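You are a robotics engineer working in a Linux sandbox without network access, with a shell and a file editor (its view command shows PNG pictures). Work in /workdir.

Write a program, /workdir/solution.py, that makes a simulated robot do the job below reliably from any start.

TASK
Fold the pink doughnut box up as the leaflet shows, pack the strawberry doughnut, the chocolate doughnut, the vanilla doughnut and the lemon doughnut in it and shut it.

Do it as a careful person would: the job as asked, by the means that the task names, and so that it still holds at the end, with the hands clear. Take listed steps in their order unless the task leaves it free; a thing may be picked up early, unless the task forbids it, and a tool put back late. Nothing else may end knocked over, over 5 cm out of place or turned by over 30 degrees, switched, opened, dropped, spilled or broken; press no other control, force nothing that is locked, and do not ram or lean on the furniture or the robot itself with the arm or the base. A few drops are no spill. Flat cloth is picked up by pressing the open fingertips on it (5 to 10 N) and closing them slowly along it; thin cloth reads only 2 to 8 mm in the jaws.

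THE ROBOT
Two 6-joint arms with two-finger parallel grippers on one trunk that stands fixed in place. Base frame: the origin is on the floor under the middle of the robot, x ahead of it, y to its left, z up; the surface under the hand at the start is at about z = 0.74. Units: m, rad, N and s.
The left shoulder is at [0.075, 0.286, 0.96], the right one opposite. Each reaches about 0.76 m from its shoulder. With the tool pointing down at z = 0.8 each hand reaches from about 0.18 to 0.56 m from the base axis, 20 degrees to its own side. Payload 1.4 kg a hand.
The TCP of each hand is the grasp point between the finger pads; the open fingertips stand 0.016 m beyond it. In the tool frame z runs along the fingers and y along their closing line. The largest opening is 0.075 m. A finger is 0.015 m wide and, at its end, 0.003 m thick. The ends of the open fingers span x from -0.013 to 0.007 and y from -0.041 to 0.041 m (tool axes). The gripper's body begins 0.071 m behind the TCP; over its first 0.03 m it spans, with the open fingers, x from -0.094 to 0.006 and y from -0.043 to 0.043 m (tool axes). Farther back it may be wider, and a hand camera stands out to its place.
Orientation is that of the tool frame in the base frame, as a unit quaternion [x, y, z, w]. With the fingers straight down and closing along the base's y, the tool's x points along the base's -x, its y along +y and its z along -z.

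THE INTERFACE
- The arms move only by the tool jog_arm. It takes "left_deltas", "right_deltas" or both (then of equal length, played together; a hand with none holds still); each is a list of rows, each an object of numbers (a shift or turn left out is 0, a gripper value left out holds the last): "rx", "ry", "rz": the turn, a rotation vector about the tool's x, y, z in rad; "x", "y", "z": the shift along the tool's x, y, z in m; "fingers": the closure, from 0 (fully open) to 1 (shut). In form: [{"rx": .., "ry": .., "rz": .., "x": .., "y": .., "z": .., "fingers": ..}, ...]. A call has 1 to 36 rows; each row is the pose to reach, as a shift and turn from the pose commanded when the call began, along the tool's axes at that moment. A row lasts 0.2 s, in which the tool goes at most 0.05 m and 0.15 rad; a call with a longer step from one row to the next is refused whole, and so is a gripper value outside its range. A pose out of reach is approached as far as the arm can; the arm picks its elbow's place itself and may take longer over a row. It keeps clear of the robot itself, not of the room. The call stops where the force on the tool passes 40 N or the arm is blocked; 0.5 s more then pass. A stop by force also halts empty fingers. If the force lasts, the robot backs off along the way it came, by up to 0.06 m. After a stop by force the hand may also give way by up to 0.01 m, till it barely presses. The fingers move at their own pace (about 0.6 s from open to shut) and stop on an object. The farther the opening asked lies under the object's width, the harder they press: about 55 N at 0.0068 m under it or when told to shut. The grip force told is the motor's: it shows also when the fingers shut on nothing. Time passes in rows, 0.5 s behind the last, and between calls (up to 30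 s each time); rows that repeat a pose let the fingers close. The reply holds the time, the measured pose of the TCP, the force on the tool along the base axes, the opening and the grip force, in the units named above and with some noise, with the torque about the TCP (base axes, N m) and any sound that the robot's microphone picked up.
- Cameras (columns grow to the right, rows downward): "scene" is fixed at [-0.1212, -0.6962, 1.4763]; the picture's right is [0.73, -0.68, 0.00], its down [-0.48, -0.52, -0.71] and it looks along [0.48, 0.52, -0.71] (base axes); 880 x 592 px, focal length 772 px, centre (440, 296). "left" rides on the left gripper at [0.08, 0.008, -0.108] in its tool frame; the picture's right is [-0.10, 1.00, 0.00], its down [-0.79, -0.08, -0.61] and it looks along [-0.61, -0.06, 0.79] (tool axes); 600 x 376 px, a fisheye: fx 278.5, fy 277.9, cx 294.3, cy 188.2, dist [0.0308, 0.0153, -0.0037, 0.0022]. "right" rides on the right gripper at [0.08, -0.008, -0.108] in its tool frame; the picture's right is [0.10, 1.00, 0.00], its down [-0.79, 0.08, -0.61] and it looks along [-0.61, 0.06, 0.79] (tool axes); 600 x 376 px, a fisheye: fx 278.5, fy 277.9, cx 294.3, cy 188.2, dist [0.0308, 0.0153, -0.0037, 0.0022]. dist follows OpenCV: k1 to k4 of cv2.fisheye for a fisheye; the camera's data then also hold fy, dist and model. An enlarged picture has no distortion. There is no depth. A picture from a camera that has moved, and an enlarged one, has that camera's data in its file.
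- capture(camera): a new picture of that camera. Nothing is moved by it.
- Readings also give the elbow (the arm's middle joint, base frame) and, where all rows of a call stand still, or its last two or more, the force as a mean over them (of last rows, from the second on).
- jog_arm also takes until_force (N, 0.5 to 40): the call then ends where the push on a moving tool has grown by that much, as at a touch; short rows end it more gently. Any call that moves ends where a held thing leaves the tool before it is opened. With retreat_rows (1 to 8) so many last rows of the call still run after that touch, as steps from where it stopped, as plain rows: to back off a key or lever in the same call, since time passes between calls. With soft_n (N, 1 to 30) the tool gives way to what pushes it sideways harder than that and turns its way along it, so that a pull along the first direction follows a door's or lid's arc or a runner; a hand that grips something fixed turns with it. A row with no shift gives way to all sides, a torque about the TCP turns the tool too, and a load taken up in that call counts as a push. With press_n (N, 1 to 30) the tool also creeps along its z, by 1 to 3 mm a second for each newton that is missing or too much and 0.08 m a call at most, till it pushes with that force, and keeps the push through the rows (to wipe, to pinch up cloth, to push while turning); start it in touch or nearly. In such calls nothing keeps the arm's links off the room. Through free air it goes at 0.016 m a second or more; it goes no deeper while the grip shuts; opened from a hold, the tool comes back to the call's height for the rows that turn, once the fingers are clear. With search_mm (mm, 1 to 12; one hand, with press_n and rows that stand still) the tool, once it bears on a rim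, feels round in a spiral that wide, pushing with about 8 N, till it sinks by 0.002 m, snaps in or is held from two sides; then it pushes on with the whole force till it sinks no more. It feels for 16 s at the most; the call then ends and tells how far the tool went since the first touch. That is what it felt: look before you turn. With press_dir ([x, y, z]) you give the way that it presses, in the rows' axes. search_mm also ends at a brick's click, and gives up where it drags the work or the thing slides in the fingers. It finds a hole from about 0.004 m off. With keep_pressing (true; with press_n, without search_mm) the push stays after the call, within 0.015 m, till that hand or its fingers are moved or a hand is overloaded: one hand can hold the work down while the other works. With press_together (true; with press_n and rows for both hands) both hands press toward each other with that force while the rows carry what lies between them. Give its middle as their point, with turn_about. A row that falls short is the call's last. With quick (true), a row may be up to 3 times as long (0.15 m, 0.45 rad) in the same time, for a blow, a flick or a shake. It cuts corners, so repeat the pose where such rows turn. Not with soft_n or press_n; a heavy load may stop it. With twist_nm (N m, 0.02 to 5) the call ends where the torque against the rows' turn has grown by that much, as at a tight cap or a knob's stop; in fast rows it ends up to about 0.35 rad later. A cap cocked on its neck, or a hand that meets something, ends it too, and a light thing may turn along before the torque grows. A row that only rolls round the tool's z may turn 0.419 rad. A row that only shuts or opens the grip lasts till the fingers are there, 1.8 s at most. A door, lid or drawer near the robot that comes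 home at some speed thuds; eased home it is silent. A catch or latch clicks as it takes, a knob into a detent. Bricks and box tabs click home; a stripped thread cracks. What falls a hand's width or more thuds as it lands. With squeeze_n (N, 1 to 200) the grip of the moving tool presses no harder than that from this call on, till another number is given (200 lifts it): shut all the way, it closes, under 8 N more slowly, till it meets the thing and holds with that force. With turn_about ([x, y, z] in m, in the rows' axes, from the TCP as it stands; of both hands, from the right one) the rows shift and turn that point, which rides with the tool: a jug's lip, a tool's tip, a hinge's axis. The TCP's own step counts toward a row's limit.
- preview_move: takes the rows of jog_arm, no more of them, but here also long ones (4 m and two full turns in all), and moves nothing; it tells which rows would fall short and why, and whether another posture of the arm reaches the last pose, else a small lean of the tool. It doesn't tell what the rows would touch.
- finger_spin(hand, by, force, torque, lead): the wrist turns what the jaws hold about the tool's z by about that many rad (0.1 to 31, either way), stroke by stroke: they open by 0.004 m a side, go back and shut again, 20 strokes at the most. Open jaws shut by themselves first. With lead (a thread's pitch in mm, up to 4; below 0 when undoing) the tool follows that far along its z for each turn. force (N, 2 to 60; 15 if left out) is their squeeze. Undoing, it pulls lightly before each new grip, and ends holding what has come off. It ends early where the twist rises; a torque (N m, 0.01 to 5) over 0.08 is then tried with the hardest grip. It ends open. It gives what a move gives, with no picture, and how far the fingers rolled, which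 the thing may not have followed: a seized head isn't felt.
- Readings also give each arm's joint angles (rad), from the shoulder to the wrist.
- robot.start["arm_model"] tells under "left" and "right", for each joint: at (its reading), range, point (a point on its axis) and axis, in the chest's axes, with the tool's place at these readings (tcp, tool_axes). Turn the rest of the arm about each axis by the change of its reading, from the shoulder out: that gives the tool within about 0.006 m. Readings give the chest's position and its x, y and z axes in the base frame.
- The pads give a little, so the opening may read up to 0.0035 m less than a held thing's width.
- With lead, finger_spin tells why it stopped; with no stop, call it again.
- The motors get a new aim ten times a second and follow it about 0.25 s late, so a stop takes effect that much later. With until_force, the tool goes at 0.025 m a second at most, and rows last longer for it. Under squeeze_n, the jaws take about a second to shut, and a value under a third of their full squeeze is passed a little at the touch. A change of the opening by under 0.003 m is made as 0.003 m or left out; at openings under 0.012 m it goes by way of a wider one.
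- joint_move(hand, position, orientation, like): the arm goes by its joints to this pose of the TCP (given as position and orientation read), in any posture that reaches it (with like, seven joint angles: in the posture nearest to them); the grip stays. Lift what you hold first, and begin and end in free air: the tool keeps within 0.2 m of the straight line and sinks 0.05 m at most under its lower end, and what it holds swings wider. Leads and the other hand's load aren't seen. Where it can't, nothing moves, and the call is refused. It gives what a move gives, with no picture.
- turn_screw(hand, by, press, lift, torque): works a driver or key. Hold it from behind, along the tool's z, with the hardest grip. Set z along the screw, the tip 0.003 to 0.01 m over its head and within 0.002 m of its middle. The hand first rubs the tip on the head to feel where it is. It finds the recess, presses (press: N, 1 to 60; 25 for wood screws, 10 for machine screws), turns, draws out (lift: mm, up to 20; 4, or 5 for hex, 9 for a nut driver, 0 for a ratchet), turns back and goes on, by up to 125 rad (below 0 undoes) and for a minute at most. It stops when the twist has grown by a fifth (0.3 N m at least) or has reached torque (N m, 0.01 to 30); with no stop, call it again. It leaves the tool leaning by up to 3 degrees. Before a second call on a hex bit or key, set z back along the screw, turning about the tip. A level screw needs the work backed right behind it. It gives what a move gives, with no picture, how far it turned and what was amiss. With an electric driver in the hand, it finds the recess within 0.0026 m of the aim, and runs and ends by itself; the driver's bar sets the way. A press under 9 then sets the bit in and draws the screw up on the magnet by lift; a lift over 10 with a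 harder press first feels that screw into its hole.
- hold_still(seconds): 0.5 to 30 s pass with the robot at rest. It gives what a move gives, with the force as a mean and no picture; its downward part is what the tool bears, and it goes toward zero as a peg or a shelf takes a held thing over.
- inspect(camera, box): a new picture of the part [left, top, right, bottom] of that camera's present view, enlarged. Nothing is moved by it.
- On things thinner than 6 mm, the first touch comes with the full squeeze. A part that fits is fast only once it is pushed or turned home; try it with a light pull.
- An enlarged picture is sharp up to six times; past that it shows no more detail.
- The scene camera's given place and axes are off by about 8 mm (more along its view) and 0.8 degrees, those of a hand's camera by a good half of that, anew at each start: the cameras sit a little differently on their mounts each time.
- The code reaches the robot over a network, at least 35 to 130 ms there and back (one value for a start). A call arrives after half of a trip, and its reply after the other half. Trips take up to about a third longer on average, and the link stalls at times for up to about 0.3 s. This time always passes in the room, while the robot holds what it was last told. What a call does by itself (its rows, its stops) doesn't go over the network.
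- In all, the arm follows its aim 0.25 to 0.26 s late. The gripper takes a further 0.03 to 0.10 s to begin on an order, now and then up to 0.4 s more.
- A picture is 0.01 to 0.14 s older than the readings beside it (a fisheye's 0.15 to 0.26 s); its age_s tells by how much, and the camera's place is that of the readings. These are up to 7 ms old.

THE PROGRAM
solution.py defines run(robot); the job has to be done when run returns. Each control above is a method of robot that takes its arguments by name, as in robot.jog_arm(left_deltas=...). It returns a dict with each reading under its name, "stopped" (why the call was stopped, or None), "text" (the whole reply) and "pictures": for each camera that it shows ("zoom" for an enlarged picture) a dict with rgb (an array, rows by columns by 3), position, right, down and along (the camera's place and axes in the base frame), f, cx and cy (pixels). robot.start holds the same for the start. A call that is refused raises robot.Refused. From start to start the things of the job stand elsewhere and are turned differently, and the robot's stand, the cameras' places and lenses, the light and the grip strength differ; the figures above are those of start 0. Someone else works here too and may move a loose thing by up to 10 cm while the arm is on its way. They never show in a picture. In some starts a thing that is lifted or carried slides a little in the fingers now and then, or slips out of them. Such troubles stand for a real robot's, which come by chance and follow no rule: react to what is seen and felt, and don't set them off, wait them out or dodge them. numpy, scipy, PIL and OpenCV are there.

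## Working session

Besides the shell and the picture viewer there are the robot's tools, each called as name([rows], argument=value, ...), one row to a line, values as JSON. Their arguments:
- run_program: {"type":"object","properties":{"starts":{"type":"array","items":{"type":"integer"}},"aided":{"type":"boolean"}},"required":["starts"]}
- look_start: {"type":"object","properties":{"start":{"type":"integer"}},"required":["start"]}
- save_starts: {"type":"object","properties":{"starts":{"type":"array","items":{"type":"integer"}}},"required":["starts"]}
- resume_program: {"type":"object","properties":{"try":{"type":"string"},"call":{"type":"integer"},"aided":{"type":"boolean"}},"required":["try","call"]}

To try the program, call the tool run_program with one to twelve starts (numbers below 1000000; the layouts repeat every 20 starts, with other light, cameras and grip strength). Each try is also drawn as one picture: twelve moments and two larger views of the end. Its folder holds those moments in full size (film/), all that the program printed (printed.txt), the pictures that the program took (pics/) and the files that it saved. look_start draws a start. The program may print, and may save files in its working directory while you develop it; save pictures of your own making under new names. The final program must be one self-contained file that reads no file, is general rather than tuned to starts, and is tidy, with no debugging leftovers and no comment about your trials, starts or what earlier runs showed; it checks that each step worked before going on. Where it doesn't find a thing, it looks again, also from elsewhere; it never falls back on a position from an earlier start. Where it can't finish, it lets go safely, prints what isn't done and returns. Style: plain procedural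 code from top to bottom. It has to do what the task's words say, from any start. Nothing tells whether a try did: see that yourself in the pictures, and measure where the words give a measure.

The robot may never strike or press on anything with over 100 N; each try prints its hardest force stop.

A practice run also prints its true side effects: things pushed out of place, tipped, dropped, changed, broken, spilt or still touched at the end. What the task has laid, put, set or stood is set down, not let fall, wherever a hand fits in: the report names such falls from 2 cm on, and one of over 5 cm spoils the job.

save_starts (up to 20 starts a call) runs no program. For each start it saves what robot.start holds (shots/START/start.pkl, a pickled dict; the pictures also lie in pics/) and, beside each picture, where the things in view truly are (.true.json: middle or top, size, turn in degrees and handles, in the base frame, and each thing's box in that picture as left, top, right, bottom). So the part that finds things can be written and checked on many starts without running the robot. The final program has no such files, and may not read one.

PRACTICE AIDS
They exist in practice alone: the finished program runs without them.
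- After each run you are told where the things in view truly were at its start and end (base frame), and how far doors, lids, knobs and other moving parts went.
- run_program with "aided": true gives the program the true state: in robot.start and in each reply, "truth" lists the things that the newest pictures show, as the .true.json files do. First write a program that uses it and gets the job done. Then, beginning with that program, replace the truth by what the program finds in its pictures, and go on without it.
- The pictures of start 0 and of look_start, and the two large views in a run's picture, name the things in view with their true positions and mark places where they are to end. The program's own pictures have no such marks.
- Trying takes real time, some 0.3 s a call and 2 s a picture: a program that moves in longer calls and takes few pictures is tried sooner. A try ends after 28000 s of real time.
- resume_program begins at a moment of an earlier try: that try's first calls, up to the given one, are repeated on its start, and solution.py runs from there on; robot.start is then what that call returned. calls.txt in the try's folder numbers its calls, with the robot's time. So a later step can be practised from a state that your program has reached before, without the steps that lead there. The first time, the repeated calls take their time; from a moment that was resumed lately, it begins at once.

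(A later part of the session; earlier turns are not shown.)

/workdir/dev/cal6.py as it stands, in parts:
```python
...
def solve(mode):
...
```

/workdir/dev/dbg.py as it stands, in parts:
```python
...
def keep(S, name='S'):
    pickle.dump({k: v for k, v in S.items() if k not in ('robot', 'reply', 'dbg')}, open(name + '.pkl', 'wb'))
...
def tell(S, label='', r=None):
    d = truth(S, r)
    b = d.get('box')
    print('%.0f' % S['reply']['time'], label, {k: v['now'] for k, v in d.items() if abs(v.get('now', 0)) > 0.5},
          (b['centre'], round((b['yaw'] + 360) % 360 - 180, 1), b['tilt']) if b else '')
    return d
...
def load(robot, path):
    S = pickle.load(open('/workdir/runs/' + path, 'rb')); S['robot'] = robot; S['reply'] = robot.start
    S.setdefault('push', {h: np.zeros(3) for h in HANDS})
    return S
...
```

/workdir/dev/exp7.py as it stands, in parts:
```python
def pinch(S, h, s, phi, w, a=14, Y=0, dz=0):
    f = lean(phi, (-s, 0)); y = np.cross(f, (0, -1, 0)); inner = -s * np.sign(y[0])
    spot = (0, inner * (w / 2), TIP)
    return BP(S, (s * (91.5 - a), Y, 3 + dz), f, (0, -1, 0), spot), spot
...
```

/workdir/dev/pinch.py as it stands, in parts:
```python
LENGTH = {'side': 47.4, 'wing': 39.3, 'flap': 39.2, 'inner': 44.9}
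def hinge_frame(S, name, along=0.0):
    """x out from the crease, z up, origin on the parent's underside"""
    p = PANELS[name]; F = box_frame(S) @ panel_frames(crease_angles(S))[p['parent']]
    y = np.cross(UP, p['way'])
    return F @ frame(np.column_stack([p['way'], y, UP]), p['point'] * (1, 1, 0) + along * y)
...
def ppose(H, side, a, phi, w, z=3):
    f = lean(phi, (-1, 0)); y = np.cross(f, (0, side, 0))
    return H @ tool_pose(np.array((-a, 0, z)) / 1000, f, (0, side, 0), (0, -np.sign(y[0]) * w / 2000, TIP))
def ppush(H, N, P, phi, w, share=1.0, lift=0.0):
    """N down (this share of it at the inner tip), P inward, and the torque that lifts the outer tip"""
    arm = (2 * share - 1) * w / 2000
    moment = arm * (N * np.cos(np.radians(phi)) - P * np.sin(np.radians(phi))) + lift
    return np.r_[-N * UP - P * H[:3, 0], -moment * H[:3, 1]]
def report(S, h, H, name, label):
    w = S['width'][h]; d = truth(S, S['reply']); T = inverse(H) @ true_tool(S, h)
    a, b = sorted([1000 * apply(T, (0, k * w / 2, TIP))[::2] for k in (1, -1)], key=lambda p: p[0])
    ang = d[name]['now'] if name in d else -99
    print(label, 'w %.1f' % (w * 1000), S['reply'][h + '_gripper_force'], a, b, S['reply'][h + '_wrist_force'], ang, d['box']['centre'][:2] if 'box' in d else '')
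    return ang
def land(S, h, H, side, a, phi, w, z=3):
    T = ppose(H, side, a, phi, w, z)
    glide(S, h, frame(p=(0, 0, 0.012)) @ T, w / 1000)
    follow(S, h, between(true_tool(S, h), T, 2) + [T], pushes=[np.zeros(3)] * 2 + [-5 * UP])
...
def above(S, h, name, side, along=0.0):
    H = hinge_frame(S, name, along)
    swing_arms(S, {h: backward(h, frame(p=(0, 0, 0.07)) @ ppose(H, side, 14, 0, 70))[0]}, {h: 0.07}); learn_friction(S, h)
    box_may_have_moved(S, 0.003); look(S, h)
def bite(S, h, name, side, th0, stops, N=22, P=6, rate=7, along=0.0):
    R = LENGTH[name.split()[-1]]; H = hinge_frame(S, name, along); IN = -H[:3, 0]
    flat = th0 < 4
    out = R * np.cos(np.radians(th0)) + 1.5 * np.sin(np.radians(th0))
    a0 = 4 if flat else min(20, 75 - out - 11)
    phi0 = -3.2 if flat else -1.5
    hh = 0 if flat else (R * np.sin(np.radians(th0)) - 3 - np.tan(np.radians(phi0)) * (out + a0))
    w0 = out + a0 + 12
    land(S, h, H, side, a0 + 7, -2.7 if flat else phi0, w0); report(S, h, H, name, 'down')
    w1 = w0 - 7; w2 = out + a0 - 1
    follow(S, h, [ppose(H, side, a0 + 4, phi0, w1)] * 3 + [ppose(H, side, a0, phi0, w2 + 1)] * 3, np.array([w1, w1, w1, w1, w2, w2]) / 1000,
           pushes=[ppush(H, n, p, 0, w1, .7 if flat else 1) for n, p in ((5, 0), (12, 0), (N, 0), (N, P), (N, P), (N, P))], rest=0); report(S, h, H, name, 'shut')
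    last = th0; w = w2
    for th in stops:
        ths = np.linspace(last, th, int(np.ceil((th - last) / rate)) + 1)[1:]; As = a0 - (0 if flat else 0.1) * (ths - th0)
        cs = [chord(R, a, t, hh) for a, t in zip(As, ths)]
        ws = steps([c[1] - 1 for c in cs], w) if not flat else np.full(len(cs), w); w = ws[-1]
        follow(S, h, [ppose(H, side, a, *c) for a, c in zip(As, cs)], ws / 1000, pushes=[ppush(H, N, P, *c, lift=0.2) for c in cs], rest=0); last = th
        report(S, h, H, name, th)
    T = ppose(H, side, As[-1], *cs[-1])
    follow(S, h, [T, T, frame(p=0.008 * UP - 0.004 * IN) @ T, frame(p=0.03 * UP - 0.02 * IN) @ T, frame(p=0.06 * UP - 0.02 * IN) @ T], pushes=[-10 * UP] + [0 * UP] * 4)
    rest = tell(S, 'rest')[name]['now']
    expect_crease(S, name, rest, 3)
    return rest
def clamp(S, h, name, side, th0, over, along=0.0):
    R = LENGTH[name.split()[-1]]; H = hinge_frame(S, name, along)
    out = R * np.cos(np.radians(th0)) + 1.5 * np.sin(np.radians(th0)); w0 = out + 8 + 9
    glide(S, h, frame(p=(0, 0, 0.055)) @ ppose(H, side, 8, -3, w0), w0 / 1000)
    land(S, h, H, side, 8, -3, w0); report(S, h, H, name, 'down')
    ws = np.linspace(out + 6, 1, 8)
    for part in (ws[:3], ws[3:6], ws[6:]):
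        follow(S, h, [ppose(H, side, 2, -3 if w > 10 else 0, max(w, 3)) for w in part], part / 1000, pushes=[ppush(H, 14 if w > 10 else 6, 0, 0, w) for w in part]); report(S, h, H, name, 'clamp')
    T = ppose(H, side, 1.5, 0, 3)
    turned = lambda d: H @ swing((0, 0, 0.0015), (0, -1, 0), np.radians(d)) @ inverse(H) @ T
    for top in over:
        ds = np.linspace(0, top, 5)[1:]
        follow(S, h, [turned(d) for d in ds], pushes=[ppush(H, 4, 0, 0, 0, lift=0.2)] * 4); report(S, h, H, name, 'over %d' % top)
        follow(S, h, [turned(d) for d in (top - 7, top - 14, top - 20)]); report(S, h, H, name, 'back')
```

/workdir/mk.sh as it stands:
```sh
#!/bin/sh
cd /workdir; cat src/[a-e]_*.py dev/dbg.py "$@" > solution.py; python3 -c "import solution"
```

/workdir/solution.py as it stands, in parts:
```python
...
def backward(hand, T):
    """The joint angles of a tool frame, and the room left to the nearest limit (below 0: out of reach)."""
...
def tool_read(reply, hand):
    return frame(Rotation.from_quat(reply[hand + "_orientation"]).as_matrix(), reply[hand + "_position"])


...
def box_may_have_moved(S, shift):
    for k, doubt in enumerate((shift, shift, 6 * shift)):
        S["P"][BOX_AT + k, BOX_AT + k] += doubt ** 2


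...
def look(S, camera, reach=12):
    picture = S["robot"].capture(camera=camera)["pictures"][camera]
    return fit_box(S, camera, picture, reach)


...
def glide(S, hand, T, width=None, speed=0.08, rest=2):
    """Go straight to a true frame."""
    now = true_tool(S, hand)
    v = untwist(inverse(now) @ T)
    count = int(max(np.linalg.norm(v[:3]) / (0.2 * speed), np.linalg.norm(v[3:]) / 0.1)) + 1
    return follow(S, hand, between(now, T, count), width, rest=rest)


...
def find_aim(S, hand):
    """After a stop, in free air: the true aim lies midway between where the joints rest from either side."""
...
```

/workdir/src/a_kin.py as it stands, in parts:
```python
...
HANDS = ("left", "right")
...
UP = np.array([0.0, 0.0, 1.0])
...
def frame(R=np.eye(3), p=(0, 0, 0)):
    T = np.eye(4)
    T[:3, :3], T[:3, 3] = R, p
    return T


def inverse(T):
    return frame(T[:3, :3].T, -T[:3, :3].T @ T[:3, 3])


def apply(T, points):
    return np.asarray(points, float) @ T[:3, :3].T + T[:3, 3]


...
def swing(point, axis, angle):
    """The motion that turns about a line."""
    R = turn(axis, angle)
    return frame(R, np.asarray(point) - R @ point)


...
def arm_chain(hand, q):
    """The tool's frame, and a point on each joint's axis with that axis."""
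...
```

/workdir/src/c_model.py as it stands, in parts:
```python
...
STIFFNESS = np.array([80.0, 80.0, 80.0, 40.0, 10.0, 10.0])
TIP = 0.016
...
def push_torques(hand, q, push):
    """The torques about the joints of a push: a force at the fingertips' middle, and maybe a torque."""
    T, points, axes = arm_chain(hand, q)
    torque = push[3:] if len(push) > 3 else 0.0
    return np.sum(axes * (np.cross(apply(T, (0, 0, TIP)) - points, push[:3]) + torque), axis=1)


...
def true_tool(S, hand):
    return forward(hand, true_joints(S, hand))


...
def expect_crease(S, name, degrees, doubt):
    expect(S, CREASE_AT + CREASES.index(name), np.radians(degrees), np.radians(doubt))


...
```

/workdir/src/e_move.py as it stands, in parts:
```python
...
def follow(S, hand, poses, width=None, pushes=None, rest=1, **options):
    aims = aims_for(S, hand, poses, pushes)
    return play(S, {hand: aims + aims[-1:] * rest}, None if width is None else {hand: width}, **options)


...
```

resume_program(try="007_start2", call=19, aided=true)

```text
start 2: the program ran to its end; ended at 83 s after 33 calls; force stops 0; side effects: none; picture: runs/021_start2/film.png
truly, at the start (base frame, m): pink doughnut box middle [0.439, -0.141, 0.741], turned 176.0 degrees; strawberry doughnut middle [0.399, 0.247, 0.755], turned 175.0 degrees; pink doughnut box inside top [0.439, -0.143, 0.743], turned 176.0 degrees; chocolate doughnut middle [0.392, 0.162, 0.755], turned -114.0 degrees; vanilla doughnut middle [0.484, 0.241, 0.754], turned -44.0 degrees; lemon doughnut middle [0.477, 0.156, 0.755], turned 25.0 degrees; pink doughnut box right side middle [0.324, -0.133, 0.741], turned to 0.0 degrees (shut 90.0, open 0.0); doughnut tray middle [0.438, 0.201, 0.745], turned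 -94.0 degrees; pink doughnut box right front ear middle [0.333, -0.01, 0.741], turned to -0.0 degrees (shut 90.0, open 0.0); pink doughnut box right back ear middle [0.315, -0.252, 0.741], turned to 0.0 degrees (shut 90.0, open 0.0); pink doughnut box inner wall middle [0.452, 0.034, 0.741], turned to 0.0 degrees (shut 90.0, open 0.0); pink doughnut box front wall middle [0.448, -0.021, 0.741], turned to -0.0 degrees (shut 90.0, open 0.0); pink doughnut box wall top middle [0.45, 0.007, 0.741], turned to 0.0 degrees (shut 90.0, open 0.0); pink doughnut box back wall middle [0.43, -0.261, 0.741], turned to 0.0 degrees (shut 90.0, open 0.0); pink doughnut box left side middle [0.555, -0.149, 0.741], turned to 0.0 degrees (shut 90.0, open 0.0); pink doughnut box right lid wing middle [0.316, -0.372, 0.741], turned to 0.0 degrees (shut 90.0, open 0.0)
truly, at the end (base frame, m): pink doughnut box middle [0.445, -0.141, 0.741], turned 175.0 degrees; strawberry doughnut middle [0.399, 0.247, 0.755], turned 175.0 degrees; pink doughnut box inside top [0.445, -0.143, 0.743], turned 175.0 degrees; chocolate doughnut middle [0.392, 0.162, 0.755], turned -114.0 degrees; vanilla doughnut middle [0.484, 0.241, 0.754], turned -44.0 degrees; lemon doughnut middle [0.477, 0.156, 0.755], turned 25.0 degrees; pink doughnut box right side middle [0.33, -0.132, 0.744], turned to 5.4 degrees (shut 90.0, open 0.0); pink doughnut box right front ear middle [0.34, -0.01, 0.744], turned to 0.1 degrees (shut 90.0, open 0.0); pink doughnut box right back ear middle [0.321, -0.252, 0.744], turned to 0.0 degrees (shut 90.0, open 0.0); pink doughnut box front wall middle [0.455, -0.021, 0.742], turned to 0.1 degrees (shut 90.0, open 0.0); pink doughnut box back wall middle [0.435, -0.262, 0.742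], turned to 0.1 degrees (shut 90.0, open 0.0); pink doughnut box wall top middle [0.457, 0.006, 0.742], turned to -0.0 degrees (shut 90.0, open 0.0); pink doughnut box inner wall middle [0.459, 0.033, 0.742], turned to -0.0 degrees (shut 90.0, open 0.0); pink doughnut box left side middle [0.56, -0.151, 0.742], turned to 0.1 degrees (shut 90.0, open 0.0); pink doughnut box right lid wing middle [0.321, -0.372, 0.742], turned to 0.0 degrees (shut 90.0, open 0.0); pink doughnut box left front ear middle [0.57, -0.029, 0.742], turned to 0.0 degrees (shut 90.0, open 0.0)
truly, parts that move: pink doughnut box right side turns from 90 (shut) to 0 (open) degrees: 0 at the start, 0 to 22.2 on the way, 5.4 at the end; pink doughnut box right front ear turns from 90 (shut) to 0 (open) degrees: -0 at the start, -0 to 0.2 on the way, 0.1 at the end; pink doughnut box right back ear turns from 90 (shut) to 0 (open) degrees: 0 at the start, 0 to 0.1 on the way, 0 at the end; pink doughnut box inner wall turns from 90 (shut) to 0 (open) degrees: 0 at the start, 0 to 0 on the way, -0 at the end; pink doughnut box front wall turns from 90 (shut) to 0 (open) degrees: -0 at the start, -0 to 0.1 on the way, 0.1 at the end; pink doughnut box wall top turns from 90 (shut) to 0 (open) degrees: 0 at the start, 0 to 0 on the way, -0 at the end; pink doughnut box back wall turns from 90 (shut) to 0 (open) degrees: 0 at the start, 0 to 0.1 on the way, 0.1 at the end; pink doughnut box left side turns from 90 (shut) to 0 (open) degrees: 0 at the start, 0 to 0.1 on the way, 0.1 at the end
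down w 63.3 0.0 [-7.6  2.9] [55.6  0.6] [-1.7, -1.1, 6.7] 0.0 [0.439, -0.141]
shut w 51.8 8.2 [-2.9  1.9] [48.9 -0.4] [-2.6, -0.1, 16.6] 0.1 [0.439, -0.141]
36 w 49.4 0.0 [-2.8  3.9] [39.6 29.4] [-2.0, 2.2, 14.5] 2.6 [0.44, -0.141]
47 rest {'near side': 2.6} ([0.44, -0.141, 0.741], -4.0, 0)
down w 63.1 0.2 [-9.9  2.9] [53.2  0.2] [1.5, -1.3, 7.4] 2.6 [0.44, -0.141]
shut w 51.7 7.7 [-3.1  1.8] [48.5 -0.5] [-1.5, 0.2, 17.3] 3.1 [0.44, -0.141]
36 w 49.4 0.2 [-3.2  3.9] [39.4 28.9] [-2.7, 2.4, 14.7] 2.6 [0.44, -0.141]
59 rest {'near side': 2.6} ([0.44, -0.141, 0.742], -4.0, 0)
down w 63.1 0.2 [-9.3  2.9] [53.8  0.3] [2.2, 0.8, 7.1] 2.6 [0.44, -0.141]
shut w 52.2 8.2 [-4.   2.1] [48.1 -0.2] [-0.5, 1.3, 13.8] 3.3 [0.44, -0.141]
36 w 50.0 0.2 [-3.6  3.9] [39.2 29.7] [-3.2, 1.6, 13.3] 4.3 [0.44, -0.141]
70 rest {'near side': 4.3} ([0.44, -0.141, 0.741], -4.0, 0)
down w 74.7 0.1 [-21.3   2.5] [53.3  0.9] [-2.2, 1.0, 5.3] 4.3 [0.44, -0.141]
shut w 64.9 9.0 [-16.8   1.7] [48.1  0.7] [-3.5, 0.6, 18.1] 4.5 [0.441, -0.141]
24.3 w 61.1 6.7 [-14.5   2.7] [44.8 17.2] [-3.7, 2.1, 15.7] 22.2 [0.442, -0.141]
49.3 w 52.6 0.1 [-12.3   4. ] [30.4 34.5] [-3.3, 1.9, 13.9] 5.4 [0.445, -0.141]
83 rest {'near side': 5.4} ([0.445, -0.141, 0.741], -5.0, 0)
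```

```bash
cd /workdir; cat >> dev/dbg.py <<'E'
LOG = []
_note = note_readings
def note_readings(S, reply):
    _note(S, reply)
    if len(S['aim']) == 2:
        LOG.append({'reply': {k: v for k, v in reply.items() if k not in ('pictures', 'text')}, **{k: {h: np.copy(S[k][h]) for h in HANDS} for k in ('aim', 'q', 'way', 'push')}, 'x': S['x'].copy()})
        pickle.dump(LOG, open('log.pkl', 'wb'))
def wrench(S, h):
    q = S['q'][h]; T, points, axes = arm_chain(h, q)
    J = np.c_[np.cross(axes, apply(T, (0, 0, TIP)) - points), axes]
    return np.linalg.solve(J, STIFFNESS * (S['aim'][h] - q))
E
cat > dev/exp15.py <<'E'
def run(robot):
    S = load(robot, '007_start2/S.pkl'); h = 'right'; name = 'near side'; th = 0
    above(S, h, name, 1); H = hinge_frame(S, name)
    def rep(l):
        report(S, h, H, name, l); print('    ', wrench(S, h) * (1, 1, 1, 10, 10, 10), 1000 * (S['aim'][h] - S['q'][h]), 1000 * push_torques(h, S['q'][h], S['push'][h]) / STIFFNESS, S['way'][h])
    land(S, h, H, 1, 60, 0, 60, ); rep('down')
    T = ppose(H, 1, 60, 0, 60)
    for N, P, share, w in ((12, 0, .5, 60), (22, 0, .5, 60), (22, 0, .5, 56), (22, 0, .5, 52), (30, 0, .5, 52), (30, 0, .5, 46), (30, 6, .5, 46), (30, 6, 1, 46), (30, 6, 1, 40)):
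        follow(S, h, [T] * 3, w / 1000, pushes=[ppush(H, N, P, 0, 50, share)] * 3); rep((N, P, share, w))
    robot.hold_still(seconds=3); follow(S, h, [T], pushes=[S['push'][h]]); rep('wait')
E
./mk.sh dev/pinch.py dev/exp15.py
```

```text
(no output)
```

resume_program(try="007_start2", call=19, aided=true)

```text
start 2: the program ran to its end; ended at 59 s after 15 calls; force stops 0; side effects: doughnut box is still touched; picture: runs/022_start2/film.png
truly, at the start (base frame, m): pink doughnut box middle [0.439, -0.141, 0.741], turned 176.0 degrees; strawberry doughnut middle [0.399, 0.247, 0.755], turned 175.0 degrees; pink doughnut box inside top [0.439, -0.143, 0.743], turned 176.0 degrees; chocolate doughnut middle [0.392, 0.162, 0.755], turned -114.0 degrees; vanilla doughnut middle [0.484, 0.241, 0.754], turned -44.0 degrees; lemon doughnut middle [0.477, 0.156, 0.755], turned 25.0 degrees; pink doughnut box right side middle [0.324, -0.133, 0.741], turned to 0.0 degrees (shut 90.0, open 0.0); doughnut tray middle [0.438, 0.201, 0.745], turned -94.0 degrees; pink doughnut box right front ear middle [0.333, -0.01, 0.741], turned to -0.0 degrees (shut 90.0, open 0.0); pink doughnut box right back ear middle [0.315, -0.252, 0.741], turned to 0.0 degrees (shut 90.0, open 0.0); pink doughnut box inner wall middle [0.452, 0.034, 0.741], turned to 0.0 degrees (shut 90.0, open 0.0); pink doughnut box front wall middle [0.448, -0.021, 0.741], turned to -0.0 degrees (shut 90.0, open 0.0); pink doughnut box wall top middle [0.45, 0.007, 0.741], turned to 0.0 degrees (shut 90.0, open 0.0); pink doughnut box back wall middle [0.43, -0.261, 0.741], turned to 0.0 degrees (shut 90.0, open 0.0); pink doughnut box left side middle [0.555, -0.149, 0.741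], turned to 0.0 degrees (shut 90.0, open 0.0); pink doughnut box right lid wing middle [0.316, -0.372, 0.741], turned to 0.0 degrees (shut 90.0, open 0.0)
truly, at the end (base frame, m): pink doughnut box middle [0.439, -0.141, 0.741], turned 176.0 degrees; strawberry doughnut middle [0.399, 0.247, 0.755], turned 175.0 degrees; pink doughnut box inside top [0.439, -0.143, 0.743], turned 176.0 degrees; chocolate doughnut middle [0.392, 0.162, 0.755], turned -114.0 degrees; vanilla doughnut middle [0.484, 0.241, 0.754], turned -44.0 degrees; lemon doughnut middle [0.477, 0.156, 0.755], turned 25.0 degrees; pink doughnut box right side middle [0.324, -0.132, 0.742], turned to 0.0 degrees (shut 90.0, open 0.0); pink doughnut box right back ear middle [0.315, -0.252, 0.742], turned to 0.0 degrees (shut 90.0, open 0.0); pink doughnut box right front ear middle [0.333, -0.01, 0.742], turned to 0.0 degrees (shut 90.0, open 0.0); pink doughnut box front wall middle [0.448, -0.02, 0.742], turned to 0.0 degrees (shut 90.0, open 0.0); pink doughnut box back wall middle [0.43, -0.261, 0.742], turned to 0.0 degrees (shut 90.0, open 0.0); pink doughnut box wall top middle [0.45, 0.007, 0.742], turned to -0.0 degrees (shut 90.0, open 0.0); pink doughnut box left side middle [0.554, -0.149, 0.742], turned to 0.0 degrees (shut 90.0, open 0.0); pink doughnut box inner wall middle [0.452, 0.034, 0.742], turned to -0.0 degrees (shut 90.0, open 0.0); pink doughnut box left back ear middle [0.545, -0.269, 0.742], turned to 0.0 degrees (shut 90.0, open 0.0); pink doughnut box left front ear middle [0.563, -0.027, 0.742], turned to 0.0 degrees (shut 90.0, open 0.0)
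truly, parts that move: pink doughnut box right side turns from 90 (shut) to 0 (open) degrees: 0 at the start, 0 to 0 on the way, 0 at the end; pink doughnut box right front ear turns from 90 (shut) to 0 (open) degrees: -0 at the start, -0 to -0 on the way, 0 at the end; pink doughnut box right back ear turns from 90 (shut) to 0 (open) degrees: 0 at the start, 0 to 0 on the way, 0 at the end; pink doughnut box inner wall turns from 90 (shut) to 0 (open) degrees: 0 at the start, 0 to 0 on the way, -0 at the end; pink doughnut box front wall turns from 90 (shut) to 0 (open) degrees: -0 at the start, -0 to -0 on the way, 0 at the end; pink doughnut box wall top turns from 90 (shut) to 0 (open) degrees: 0 at the start, 0 to 0 on the way, -0 at the end; pink doughnut box back wall turns from 90 (shut) to 0 (open) degrees: 0 at the start, 0 to 0 on the way, 0 at the end; pink doughnut box left side turns from 90 (shut) to 0 (open) degrees: 0 at the start, 0 to 0 on the way, 0 at the end
0.7] [ -5.3  34.2  18.4 -19.9  16.    8.3] [ 0.  20.8 10.1 -3.8 14.1  0.8] [-1.   1.   0.7 -1.  -0.2  1. ]
(12, 0, 0.5, 60) w 60.2 0.0 [-58.5   2.4] [1.7 2.8] [0.3, 1.5, 12.9] 0.0 [0.439, -0.141]
     [ -1.5  -2.2 -15.2   7.7  -8.5   0.4] [ -5.1  55.5  29.1 -24.5  44.1   5.6] [ 0.  49.9 24.3 -9.3 33.3  2.1] [-1.   0.6  0.6 -1.   0.1  0.7]
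(22, 0, 0.5, 60) w 60.2 0.1 [-58.1   2.2] [2.1 2.6] [-0.1, 1.8, 20.0] 0.0 [0.439, -0.141]
     [ -0.1  -1.  -24.    5.8  -4.1  -0.4] [ -4.2  93.1  43.4 -31.2  79.2   3.9] [  0.   91.2  44.2 -17.4  60.8   4.1] [-0.9  0.3  0.2 -1.   0.1  0.6]
(22, 0, 0.5, 56) w 56.9 3.3 [-57.   2.] [-0.1  2.4] [0.5, 1.5, 18.9] 0.0 [0.439, -0.141]
     [  1.4   0.6 -23.4   2.    0.3  -1.1] [ -2.   92.1  38.2 -29.9  78.2  -0.4] [  0.   91.4  44.3 -17.1  60.5   4. ] [-0.6  0.2 -1.  -1.   0.1  0.4]
(22, 0, 0.5, 52) w 53.0 5.8 [-54.6   1.7] [-1.6  2.1] [2.1, 1.0, 19.2] 0.0 [0.439, -0.141]
     [  0.5   1.6 -22.9  -0.3  -1.8  -2.1] [  2.8  90.   37.8 -29.4  71.6 -14.9] [  0.   91.4  44.3 -17.1  59.5   4.1] [ 0.2 -0.  -1.  -1.  -0.2 -0.9]
(30, 0, 0.5, 52) w 53.0 6.3 [-54.    1.3] [-1.   1.8] [-0.5, -1.6, 26.7] 0.0 [0.439, -0.141]
     [  0.2   2.2 -30.2  -1.2  -2.4  -2.2] [  5.5 119.8  51.7 -36.1  91.3 -15.4] [  0.  124.4  60.1 -23.8  81.4   5.8] [ 1.  -0.4 -1.  -1.  -1.  -1. ]
(30, 0, 0.5, 46) w 46.5 2.1 [-51.3   1.4] [-4.8  1.8] [0.2, -2.1, 25.6] 0.0 [0.439, -0.141]
     [ -4.3  -0.9 -29.3   8.  -15.6  -0.7] [  4.4 111.4  58.6 -40.9  94.3 -13. ] [  0.  124.7  60.1 -24.2  82.9   5.8] [ 1. -1. -1. -1. -1. -1.]
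(30, 6, 0.5, 46) w 46.5 2.4 [-52.7   1.4] [-6.2  1.8] [-2.6, 0.9, 24.2] 0.0 [0.439, -0.141]
     [ -1.8  -2.5 -30.3  11.9 -24.9   1. ] [ -5.1  99.7  41.6 -74.2  34.   18.1] [-13.8 111.6  34.9 -54.9  20.   31.6] [ 0.7 -1.   0.  -1.  -0.7 -0.9]
(30, 6, 1, 46) w 46.5 2.6 [-52.4   1.3] [-5.9  1.8] [0.9, 1.6, 25.8] 0.0 [0.439, -0.141]
     [ -3.8  -3.3 -30.3  15.6 -21.6   1.6] [ -3.3 106.3  53.4 -59.1  87.9  18.3] [-13.8 119.   42.2 -40.1  62.1  30.6] [ 1.  -1.   1.  -1.   0.1 -0.8]
(30, 6, 1, 40) w 41.1 3.4 [-50.1   1.4] [-9.   1.8] [-0.8, 1.2, 23.7] 0.0 [0.439, -0.141]
     [ -3.9  -3.2 -30.2  15.4 -21.8   1.2] [ -3.  106.4  53.8 -58.3  88.1  14. ] [-13.8 119.2  42.4 -39.8  61.7  30.4] [ 1.  -1.   1.  -1.   0.2 -0.9]
wait w 41.1 3.0 [-49.8   1.2] [-8.7  1.7] [-0.4, 0.6, 24.5] 0.0 [0.439, -0.141]
     [ -3.2  -3.  -30.1  14.2 -19.9   0.8] [ -4.1 106.6  52.4 -57.4  84.4  11.8] [-13.8 119.1  42.3 -39.8  62.3  30.4] [ 1.  -1.   1.  -1.  -0.1 -1. ]
```

```bash
cd /workdir; python3 - <<'E'
p='dev/pinch.py'; s=open(p).read()
a=s.index('def bite('); b=s.index('def clamp(')
s=s[:a]+'''def bite(S, h, name, side, th0, stops, N=28, P=6, rate=7, along=0.0, a=-1.0, step=3.7):
    R = LENGTH[name.split()[-1]]; H = hinge_frame(S, name, along); IN = -H[:3, 0]
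    flat = th0 < 6
    if not flat: a = 1.0
    out = R * np.cos(np.radians(th0)) + 1.5 * np.sin(np.radians(th0))
    w = out + a; phi0 = -3.6 if flat else -2
    land(S, h, H, side, a + 8, -3.0 if flat else phi0, w + 12); report(S, h, H, name, 'down')
    follow(S, h, [ppose(H, side, a + 2, phi0, w)] * 3, np.array([w + 6, w, w]) / 1000, pushes=[-5 * UP] * 3, rest=0); report(S, h, H, name, 'touch')
    T = inverse(H) @ true_tool(S, h); outer = max(apply(T, (0, k * S['width'][h] / 2, TIP))[0] for k in (1, -1))
    H = H @ frame(p=(outer - out / 1000 - 0.001, 0, 0))
    T = ppose(H, side, a, phi0, w)
    follow(S, h, [T] * 6, np.array([w] * 4 + [w - step] * 2) / 1000, pushes=[ppush(H, n, p, 0, w, .85 if flat else 1) for n, p in ((12, 0), (N, 0), (N, P), (N, P), (N, P), (N, P))], rest=0); report(S, h, H, name, 'shut')
    turned = lambda d: H @ swing((0, 0, 0.0015), (0, -1, 0), np.radians(d)) @ inverse(H) @ T
    last = 0
    for th in stops:
        ds = np.linspace(last, th, int(np.ceil((th - last) / rate)) + 1)[1:]
        follow(S, h, [turned(d) for d in ds], pushes=[ppush(H, N - d / 5, P - d / 8, d, w, lift=0.2) for d in ds], rest=0); last = th
        report(S, h, H, name, th)
    T = turned(last)
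    follow(S, h, [T, T, frame(p=0.008 * UP - 0.004 * IN) @ T, frame(p=0.03 * UP - 0.02 * IN) @ T, frame(p=0.06 * UP - 0.02 * IN) @ T], np.array([w - step] * 2 + [w + 3, w + 9, w + 15]) / 1000, pushes=[-10 * UP] + [0 * UP] * 4)
    rest = tell(S, 'rest')[name]['now']
    expect_crease(S, name, rest, 3)
    return rest
'''+s[b:]
open(p,'w').write(s)
E
cat > dev/exp15.py <<'E'
def run(robot):
    S = load(robot, '007_start2/S.pkl'); h = 'right'; name = 'near side'; th = 0
    for k in range(4):
        above(S, h, name, 1)
        th = bite(S, h, name, 1, th, (14, 28, 38) if k == 0 else (38,))
        if th > 46: break
    keep(S)
    if th > 46:
        above(S, h, name, 1); clamp(S, h, name, 1, th, (20,))
        follow(S, h, [true_tool(S, h)] * 3, 0.02); tell(S, 'open'); keep(S, 'S2')
E
./mk.sh dev/pinch.py dev/exp15.py
```

```text
(no output)
```

resume_program(try="007_start2", call=19, aided=true)

```text
start 2: the program ran to its end; ended at 89 s after 38 calls; force stops 0; side effects: none; picture: runs/023_start2/film.png
truly, at the start (base frame, m): pink doughnut box middle [0.439, -0.141, 0.741], turned 176.0 degrees; strawberry doughnut middle [0.399, 0.247, 0.755], turned 175.0 degrees; pink doughnut box inside top [0.439, -0.143, 0.743], turned 176.0 degrees; chocolate doughnut middle [0.392, 0.162, 0.755], turned -114.0 degrees; vanilla doughnut middle [0.484, 0.241, 0.754], turned -44.0 degrees; lemon doughnut middle [0.477, 0.156, 0.755], turned 25.0 degrees; pink doughnut box right side middle [0.324, -0.133, 0.741], turned to 0.0 degrees (shut 90.0, open 0.0); doughnut tray middle [0.438, 0.201, 0.745], turned -94.0 degrees; pink doughnut box right front ear middle [0.333, -0.01, 0.741], turned to -0.0 degrees (shut 90.0, open 0.0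); pink doughnut box right back ear middle [0.315, -0.252, 0.741], turned to 0.0 degrees (shut 90.0, open 0.0); pink doughnut box inner wall middle [0.452, 0.034, 0.741], turned to 0.0 degrees (shut 90.0, open 0.0); pink doughnut box front wall middle [0.448, -0.021, 0.741], turned to -0.0 degrees (shut 90.0, open 0.0); pink doughnut box wall top middle [0.45, 0.007, 0.741], turned to 0.0 degrees (shut 90.0, open 0.0); pink doughnut box back wall middle [0.43, -0.261, 0.741], turned to 0.0 degrees (shut 90.0, open 0.0); pink doughnut box left side middle [0.555, -0.149, 0.741], turned to 0.0 degrees (shut 90.0, open 0.0); pink doughnut box right lid wing middle [0.316, -0.372, 0.741], turned to 0.0 degrees (shut 90.0, open 0.0)
truly, at the end (base frame, m): pink doughnut box middle [0.445, -0.141, 0.742], turned 176.0 degrees; strawberry doughnut middle [0.399, 0.247, 0.755], turned 175.0 degrees; pink doughnut box inside top [0.445, -0.143, 0.743], turned 176.0 degrees; chocolate doughnut middle [0.392, 0.162, 0.755], turned -114.0 degrees; vanilla doughnut middle [0.484, 0.241, 0.754], turned -44.0 degrees; lemon doughnut middle [0.477, 0.156, 0.755], turned 25.0 degrees; pink doughnut box right side middle [0.334, -0.133, 0.755], turned to 35.3 degrees (shut 90.0, open 0.0); pink doughnut box right front ear middle [0.344, -0.011, 0.755], turned to 0.2 degrees (shut 90.0, open 0.0); pink doughnut box right back ear middle [0.325, -0.253, 0.755], turned to 0.0 degrees (shut 90.0, open 0.0); pink doughnut box front wall middle [0.454, -0.021, 0.742], turned to 0.0 degrees (shut 90.0, open 0.0); pink doughnut box back wall middle [0.436, -0.262, 0.741], turned to -0.0 degrees (shut 90.0, open 0.0); pink doughnut box wall top middle [0.457, 0.006, 0.742], turned to -0.0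 degrees (shut 90.0, open 0.0); pink doughnut box inner wall middle [0.459, 0.033, 0.742], turned to -0.0 degrees (shut 90.0, open 0.0); pink doughnut box left side middle [0.561, -0.15, 0.742], turned to 0.0 degrees (shut 90.0, open 0.0); pink doughnut box right lid wing middle [0.321, -0.372, 0.742], turned to 0.0 degrees (shut 90.0, open 0.0); pink doughnut box left front ear middle [0.57, -0.028, 0.742], turned to 0.1 degrees (shut 90.0, open 0.0)
truly, parts that move: pink doughnut box right side turns from 90 (shut) to 0 (open) degrees: 0 at the start, 0 to 72.4 on the way, 35.3 at the end; pink doughnut box right front ear turns from 90 (shut) to 0 (open) degrees: -0 at the start, -0 to 0.2 on the way, 0.2 at the end; pink doughnut box right back ear turns from 90 (shut) to 0 (open) degrees: 0 at the start, 0 to 0 on the way, 0 at the end; pink doughnut box inner wall turns from 90 (shut) to 0 (open) degrees: 0 at the start, 0 to 0 on the way, -0 at the end; pink doughnut box front wall turns from 90 (shut) to 0 (open) degrees: -0 at the start, -0 to -0 on the way, 0 at the end; pink doughnut box wall top turns from 90 (shut) to 0 (open) degrees: 0 at the start, 0 to 0 on the way, -0 at the end; pink doughnut box back wall turns from 90 (shut) to 0 (open) degrees: 0 at the start, 0 to 0 on the way, -0 at the end; pink doughnut box left side turns from 90 (shut) to 0 (open) degrees: 0 at the start, 0 to 0 on the way, 0 at the end
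down w 58.2 0.0 [-3.1  3. ] [55.   0.5] [-1.2, -0.2, 7.3] 0.0 [0.439, -0.141]
touch w 46.6 2.1 [1.6 2.7] [48.1  0.3] [2.2, 1.4, 7.9] -0.0 [0.44, -0.141]
shut w 44.9 9.2 [3.1 1.8] [48.  -0.3] [-3.6, 0.5, 23.0] 0.0 [0.44, -0.141]
14 w 44.3 14.1 [5.  2.5] [48.4 11.4] [-2.7, 1.6, 20.4] 14.2 [0.44, -0.141]
28 w 44.2 12.8 [3.9 4. ] [44.  22.5] [-1.2, 1.9, 16.5] 27.4 [0.44, -0.141]
38 w 43.5 9.8 [4.5 5.4] [40.1 30.4] [-0.4, 1.0, 14.7] 37.0 [0.44, -0.141]
50 rest {'near side': 13.4} ([0.441, -0.141, 0.741], -4.0, 0)
down w 59.2 0.1 [-7.   2.7] [52.2  1.1] [-0.4, 0.2, 6.1] 13.4 [0.441, -0.141]
touch w 47.3 1.0 [-1.3  3. ] [46.   1.5] [0.6, 1.0, 4.6] 14.1 [0.443, -0.141]
shut w 46.9 15.1 [0.6 1.8] [47.5  0.5] [-4.7, 2.7, 24.1] 14.1 [0.443, -0.141]
38 w 44.3 2.5 [2.1 4.4] [37.8 30.6] [1.6, 1.1, 15.1] 52.4 [0.443, -0.141]
63 rest {'near side': 22.5} ([0.442, -0.141, 0.742], -4.0, 0)
down w 57.8 0.1 [-6.6  2.8] [51.2  0.9] [0.4, 0.7, 6.5] 22.5 [0.442, -0.141]
touch w 45.8 2.7 [-1.3  2.2] [44.4  0.6] [-1.1, 0.2, 6.0] 23.5 [0.444, -0.141]
shut w 44.2 12.2 [1.4 1.4] [45.5 -0. ] [-3.5, 2.4, 22.0] 23.9 [0.444, -0.141]
38 w 42.1 1.6 [0.6 4.3] [34.5 29.1] [0.9, 1.8, 14.6] 64.1 [0.444, -0.141]
76 rest {'near side': 30.2} ([0.444, -0.141, 0.742], -4.0, 0)
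down w 54.5 0.2 [-6.6  2.5] [47.9  0.7] [-0.3, -0.2, 6.9] 30.2 [0.444, -0.141]
touch w 43.1 2.2 [-1.6  2.5] [41.5  0.9] [-1.8, -1.1, 5.0] 31.7 [0.445, -0.141]
shut w 40.0 5.0 [1.2 1.5] [41.2  0.4] [-5.4, 1.9, 21.4] 35.7 [0.445, -0.141]
38 w 39.3 1.6 [0.2 3.9] [31.8 27.3] [0.9, 2.7, 14.9] 72.4 [0.445, -0.141]
89 rest {'near side': 35.3} ([0.445, -0.141, 0.742], -4.0, 0)
```

```bash
cd /workdir
tail -2 runs/023_start2/calls.txt; cat >> dev/pinch.py <<'E'
def clamp(S, h, name, side, th0, along=0.0, phi=-12, z=7.5):
    R = LENGTH[name.split()[-1]]; H = hinge_frame(S, name, along)
    out = R * np.cos(np.radians(th0)) + 1.5 * np.sin(np.radians(th0)); x0 = (z - 3.3) / np.tan(np.radians(th0)); w0 = 52
    land(S, h, H, side, 4, -3, w0); report(S, h, H, name, 'down')
    follow(S, h, [ppose(H, side, -x0, phi, 38, z)] * 2, 0.038, pushes=[-5 * UP] * 2); report(S, h, H, name, 'lean')
    for ws in ((32, 26), (20, 14), (8, 0.5)):
        follow(S, h, [ppose(H, side, -x0 * w / 38 + 1, phi * min(1, w / 20), max(w, 3), z) for w in ws], np.array(ws) / 1000, pushes=[ppush(H, 10 if w > 10 else 4, 0, 0, w) for w in ws]); report(S, h, H, name, 'clamp')
    return H
E
cat > dev/exp16.py <<'E'
def run(robot):
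    S = load(robot, '023_start2/S.pkl'); h = 'right'; name = 'near side'; side = 1
    above(S, h, name, 1); H = clamp(S, h, name, 1, 35)
    T = ppose(H, side, 1.5, 0, 3, 7)
    turned = lambda d: H @ swing((0, 0, 0.0015), (0, -1, 0), np.radians(d)) @ inverse(H) @ T
    def go(a, b, lift):
        ds = np.linspace(a, b, 6)[1:]
        follow(S, h, [turned(d) for d in ds], pushes=[ppush(H, 2, 0, 0, 0, lift=lift)] * 5); report(S, h, H, name, 'turn %d' % b)
    def free():
        follow(S, h, [ppose(H, side, 3, -3, w, 7) for w in (12, 22, 32, 42, 46)], np.array([12, 22, 32, 42, 46]) / 1000, rest=3); report(S, h, H, name, 'free')
    def again():
        ws = np.array([40, 32, 24, 16, 8, 0.5])
        follow(S, h, [ppose(H, side, 1.5, -3, max(w, 3), 6) for w in ws], ws / 1000, pushes=[ppush(H, 8 if w > 10 else 3, 0, 0, w) for w in ws]); report(S, h, H, name, 'again')
    go(0, 20, .4); go(20, 0, 0); free(); again()
    go(0, 20, .4); robot.hold_still(seconds=25); go(20, 0, 0); free(); robot.hold_still(seconds=25); tell(S, 'later'); again()
    go(0, 42, .5); go(42, 0, 0); free(); keep(S)
E
./mk.sh dev/pinch.py dev/exp16.py
```

```text
56 88.9 s jog_arm
57 89.1 s capture
```

resume_program(try="023_start2", call=57, aided=true)

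```text
start 2: the program ran to its end; ended at 176 s after 22 calls; force stops 0; side effects: none; picture: runs/024_start2/film.png
truly, at the start (base frame, m): pink doughnut box middle [0.439, -0.141, 0.741], turned 176.0 degrees; strawberry doughnut middle [0.399, 0.247, 0.755], turned 175.0 degrees; pink doughnut box inside top [0.439, -0.143, 0.743], turned 176.0 degrees; chocolate doughnut middle [0.392, 0.162, 0.755], turned -114.0 degrees; vanilla doughnut middle [0.484, 0.241, 0.754], turned -44.0 degrees; lemon doughnut middle [0.477, 0.156, 0.755], turned 25.0 degrees; pink doughnut box right side middle [0.324, -0.133, 0.741], turned to 0.0 degrees (shut 90.0, open 0.0); doughnut tray middle [0.438, 0.201, 0.745], turned -94.0 degrees; pink doughnut box right front ear middle [0.333, -0.01, 0.741], turned to -0.0 degrees (shut 90.0, open 0.0); pink doughnut box right back ear middle [0.315, -0.252, 0.741], turned to 0.0 degrees (shut 90.0, open 0.0); pink doughnut box inner wall middle [0.452, 0.034, 0.741], turned to 0.0 degrees (shut 90.0, open 0.0); pink doughnut box front wall middle [0.448, -0.021, 0.741], turned to -0.0 degrees (shut 90.0, open 0.0); pink doughnut box wall top middle [0.45, 0.007, 0.741], turned to 0.0 degrees (shut 90.0, open 0.0); pink doughnut box back wall middle [0.43, -0.261, 0.741], turned to 0.0 degrees (shut 90.0, open 0.0); pink doughnut box left side middle [0.555, -0.149, 0.741], turned to 0.0 degrees (shut 90.0, open 0.0); pink doughnut box right lid wing middle [0.316, -0.372, 0.741], turned to 0.0 degrees (shut 90.0, open 0.0)
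truly, at the end (base frame, m): pink doughnut box middle [0.448, -0.151, 0.742], turned 174.0 degrees; strawberry doughnut middle [0.399, 0.247, 0.755], turned 175.0 degrees; pink doughnut box inside top [0.448, -0.152, 0.743], turned 174.0 degrees; chocolate doughnut middle [0.392, 0.162, 0.755], turned -114.0 degrees; vanilla doughnut middle [0.484, 0.241, 0.754], turned -44.0 degrees; lemon doughnut middle [0.477, 0.156, 0.755], turned 25.0 degrees; pink doughnut box right side middle [0.345, -0.14, 0.763], turned to 61.7 degrees (shut 90.0, open 0.0); pink doughnut box right front ear middle [0.358, -0.019, 0.763], turned to 0.2 degrees (shut 90.0, open 0.0); pink doughnut box right back ear middle [0.334, -0.26, 0.763], turned to -0.1 degrees (shut 90.0, open 0.0); pink doughnut box front wall middle [0.46, -0.031, 0.742], turned to 0.7 degrees (shut 90.0, open 0.0); pink doughnut box back wall middle [0.436, -0.271, 0.741], turned to -0.0 degrees (shut 90.0, open 0.0); pink doughnut box wall top middle [0.463, -0.003, 0.742], turned to -0.0 degrees (shut 90.0, open 0.0); pink doughnut box inner wall middle [0.465, 0.024, 0.742], turned to -0.0 degrees (shut 90.0, open 0.0); pink doughnut box left side middle [0.563, -0.162, 0.742], turned to 1.3 degrees (shut 90.0, open 0.0); pink doughnut box right lid wing middle [0.319, -0.379, 0.742], turned to 0.0 degrees (shut 90.0, open 0.0); pink doughnut box left front ear middle [0.575, -0.04, 0.742], turned to 0.1 degrees (shut 90.0, open 0.0)
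truly, parts that move: pink doughnut box right side turns from 90 (shut) to 0 (open) degrees: 0 at the start, 0 to 107.6 on the way, 61.7 at the end; pink doughnut box right front ear turns from 90 (shut) to 0 (open) degrees: -0 at the start, -0 to 0.2 on the way, 0.2 at the end; pink doughnut box right back ear turns from 90 (shut) to 0 (open) degrees: 0 at the start, -0.1 to 0 on the way, -0.1 at the end; pink doughnut box inner wall turns from 90 (shut) to 0 (open) degrees: 0 at the start, 0 to 0 on the way, -0 at the end; pink doughnut box front wall turns from 90 (shut) to 0 (open) degrees: -0 at the start, -0 to 1.2 on the way, 0.7 at the end; pink doughnut box wall top turns from 90 (shut) to 0 (open) degrees: 0 at the start, 0 to 0 on the way, -0 at the end; pink doughnut box back wall turns from 90 (shut) to 0 (open) degrees: 0 at the start, -0.1 to 1.8 on the way, -0 at the end; pink doughnut box left side turns from 90 (shut) to 0 (open) degrees: 0 at the start, 0 to 7.5 on the way, 1.3 at the end
down w 51.7 0.1 [-0.8  2.6] [50.9  0.2] [-1.3, 0.4, 7.3] 35.3 [0.445, -0.141]
lean w 37.5 0.0 [4.2 8.7] [40.7  0.2] [3.2, 0.9, 4.4] 35.4 [0.444, -0.141]
clamp w 26.9 5.3 [10.3  7.1] [36.7  1.8] [-4.1, -0.4, 12.9] 36.7 [0.443, -0.141]
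stopped: stopped in row 3 (right hand): the held thing left the tool; the commanded pose is now the measured one
clamp w 13.1 4.3 [1.9 3.5] [14.9  1.4] [0.0, 1.2, 1.9] 65.0 [0.445, -0.141]
clamp w 2.2 41.7 [-1.9  3.6] [0.3 3.6] [-2.6, -1.5, 2.1] 87.4 [0.449, -0.145]
turn 20 w 2.2 41.2 [-2.1  4.5] [-0.1  5.3] [-5.1, -1.3, 2.6] 107.6 [0.448, -0.144]
turn 0 w 2.2 41.1 [3.9 3.1] [6.1 3.1] [3.1, 2.1, -1.1] 90.1 [0.441, -0.144]
free w 46.4 0.2 [-2.8  6.4] [43.5  3.9] [2.8, 2.7, -1.7] 56.0 [0.45, -0.147]
again w 2.1 50.6 [4.9 2.7] [7.  2.6] [-3.3, -2.4, 2.0] 86.8 [0.441, -0.145]
turn 20 w 2.5 51.6 [-15.6  11.2] [-13.2  11.9] [-4.4, -0.9, 5.5] 100.1 [0.462, -0.146]
turn 0 w 2.1 51.2 [3.8 3.4] [5.9 3.4] [3.6, 1.7, -0.2] 90.4 [0.442, -0.146]
free w 45.8 0.1 [-2.6  6.6] [43.1  4.1] [2.8, 1.0, -0.7] 60.7 [0.444, -0.147]
140 later {'near side': 60.7, 'far side': 1.2} ([0.444, -0.147, 0.742], -5.0, 0)
again w 2.2 36.0 [8.4 2.7] [10.6  2.7] [-3.5, -0.6, 2.4] 87.8 [0.437, -0.147]
turn 42 w 3.3 41.4 [-27.9  25.8] [-25.   27.5] [-4.7, -0.4, 13.4] 107.5 [0.474, -0.146]
turn 0 w 2.3 36.3 [5.8 4.5] [8.1 4.3] [2.3, 1.3, 0.4] 85.6 [0.44, -0.149]
free w 46.1 0.1 [-3.   7.8] [42.5  0.8] [2.9, -0.1, -0.2] 61.7 [0.448, -0.151]
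```

```bash
cd /workdir
grep -n "joint_move" -r dev/*.py runs/*/solution.py | head -5; grep -h -i "no way" -r runs/*/printed.txt | head -3; cat runs/024_start2/calls.txt | tail -24 | tr '\n' ';'
cat >> dev/dbg.py <<'E'
def sync(S, h):
    r = S['reply']
    try:
        r2 = S['robot'].joint_move(hand=h, position=list(r[h + '_position']), orientation=list(r[h + '_orientation']), like=list(r[h + '_joint angles']))
    except S['robot'].Refused as e:
        print('refused', e); return False
    q = backward(h, tool_read(r, h))[0]
    print('sync', 1000 * (S['aim'][h] - q), r2['time'] - r['time'], r2['stopped'])
    S['aim'][h] = q; note_readings(S, r2)
    print('   lag', 1000 * (q - S['q'][h]))
    return True
E
cat > dev/exp16.py <<'E'
def run(robot):
    S = load(robot, '024_start2/S.pkl'); h = 'right'; name = 'near side'; side = 1
    glide(S, h, frame(p=(0, 0, 0.07)) @ true_tool(S, h), 0.07); sync(S, h)
    a = S['aim'][h].copy(); find_aim(S, h); print('dither', 1000 * (S['aim'][h] - a)); S['aim'][h] = a
    expect_crease(S, name, 61.7, 2); box_may_have_moved(S, 0.01); look(S, h, 28); above(S, h, name, 1)
    H = hinge_frame(S, name); land(S, h, H, side, 8, -3, 46)
    T = ppose(H, side, 1.5, 0, 3, 5)
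    turned = lambda d: H @ swing((0, 0, 0.0015), (0, -1, 0), np.radians(d)) @ inverse(H) @ T
    def go(a, b, lift):
        ds = np.linspace(a, b, 4)[1:]
        follow(S, h, [turned(d) for d in ds], pushes=[ppush(H, 3, 0, 0, 0, lift=lift)] * 3)
        if b: report(S, h, H, name, 'turn %d' % b)
    def free():
        follow(S, h, [ppose(H, side, 3, -3, w, 6) for w in (12, 22, 32, 42, 46)], np.array([12, 22, 32, 42, 46]) / 1000, rest=3); report(S, h, H, name, 'free')
    def again():
        ws = np.array([40, 32, 24, 16, 8, 1])
        follow(S, h, [ppose(H, side, 1.5, -3, max(w, 3), 4) for w in ws], ws / 1000, pushes=[ppush(H, 8 if w > 10 else 3, 0, 0, w) for w in ws])
    for n in (0, 0, 1, 2, 4):
        again(); go(0, 14, .4)
        for k in range(n): robot.hold_still(seconds=30)
        go(14, 0, 0); free()
    keep(S)
E
./mk.sh dev/pinch.py dev/exp16.py
```

```text
runs/003_start0/solution.py:26:            r=robot.joint_move(hand='right',position=P,orientation=R.as_quat().tolist()); show(r)
runs/015_start2/solution.py:682:        r = S['robot'].joint_move(hand=h, position=T[:3, 3].tolist(), orientation=Rotation.from_matrix(T[:3, :3]).as_quat().tolist())
refused it found no way there; nothing moved
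refused it found no way there; nothing moved
Refused: it found no way there; nothing moved
56 88.9 s jog_arm;57 89.1 s capture;58 91.3 s jog_arm;59 91.4 s capture;60 93.4 s jog_arm;61 94.8 s jog_arm;62 96.3 s jog_arm;63 97.5 s jog_arm;64 99.0 s jog_arm;65 100.2 s jog_arm;66 102.0 s jog_arm;67 104.1 s jog_arm;68 106.3 s jog_arm;69 108.3 s jog_arm;70 110.4 s jog_arm;71 136.0 s hold_still;72 137.8 s jog_arm;73 140.1 s jog_arm;74 165.7 s hold_still;75 165.8 s capture;76 167.9 s jog_arm;77 170.5 s jog_arm;78 173.4 s jog_arm;79 175.6 s jog_arm;
```

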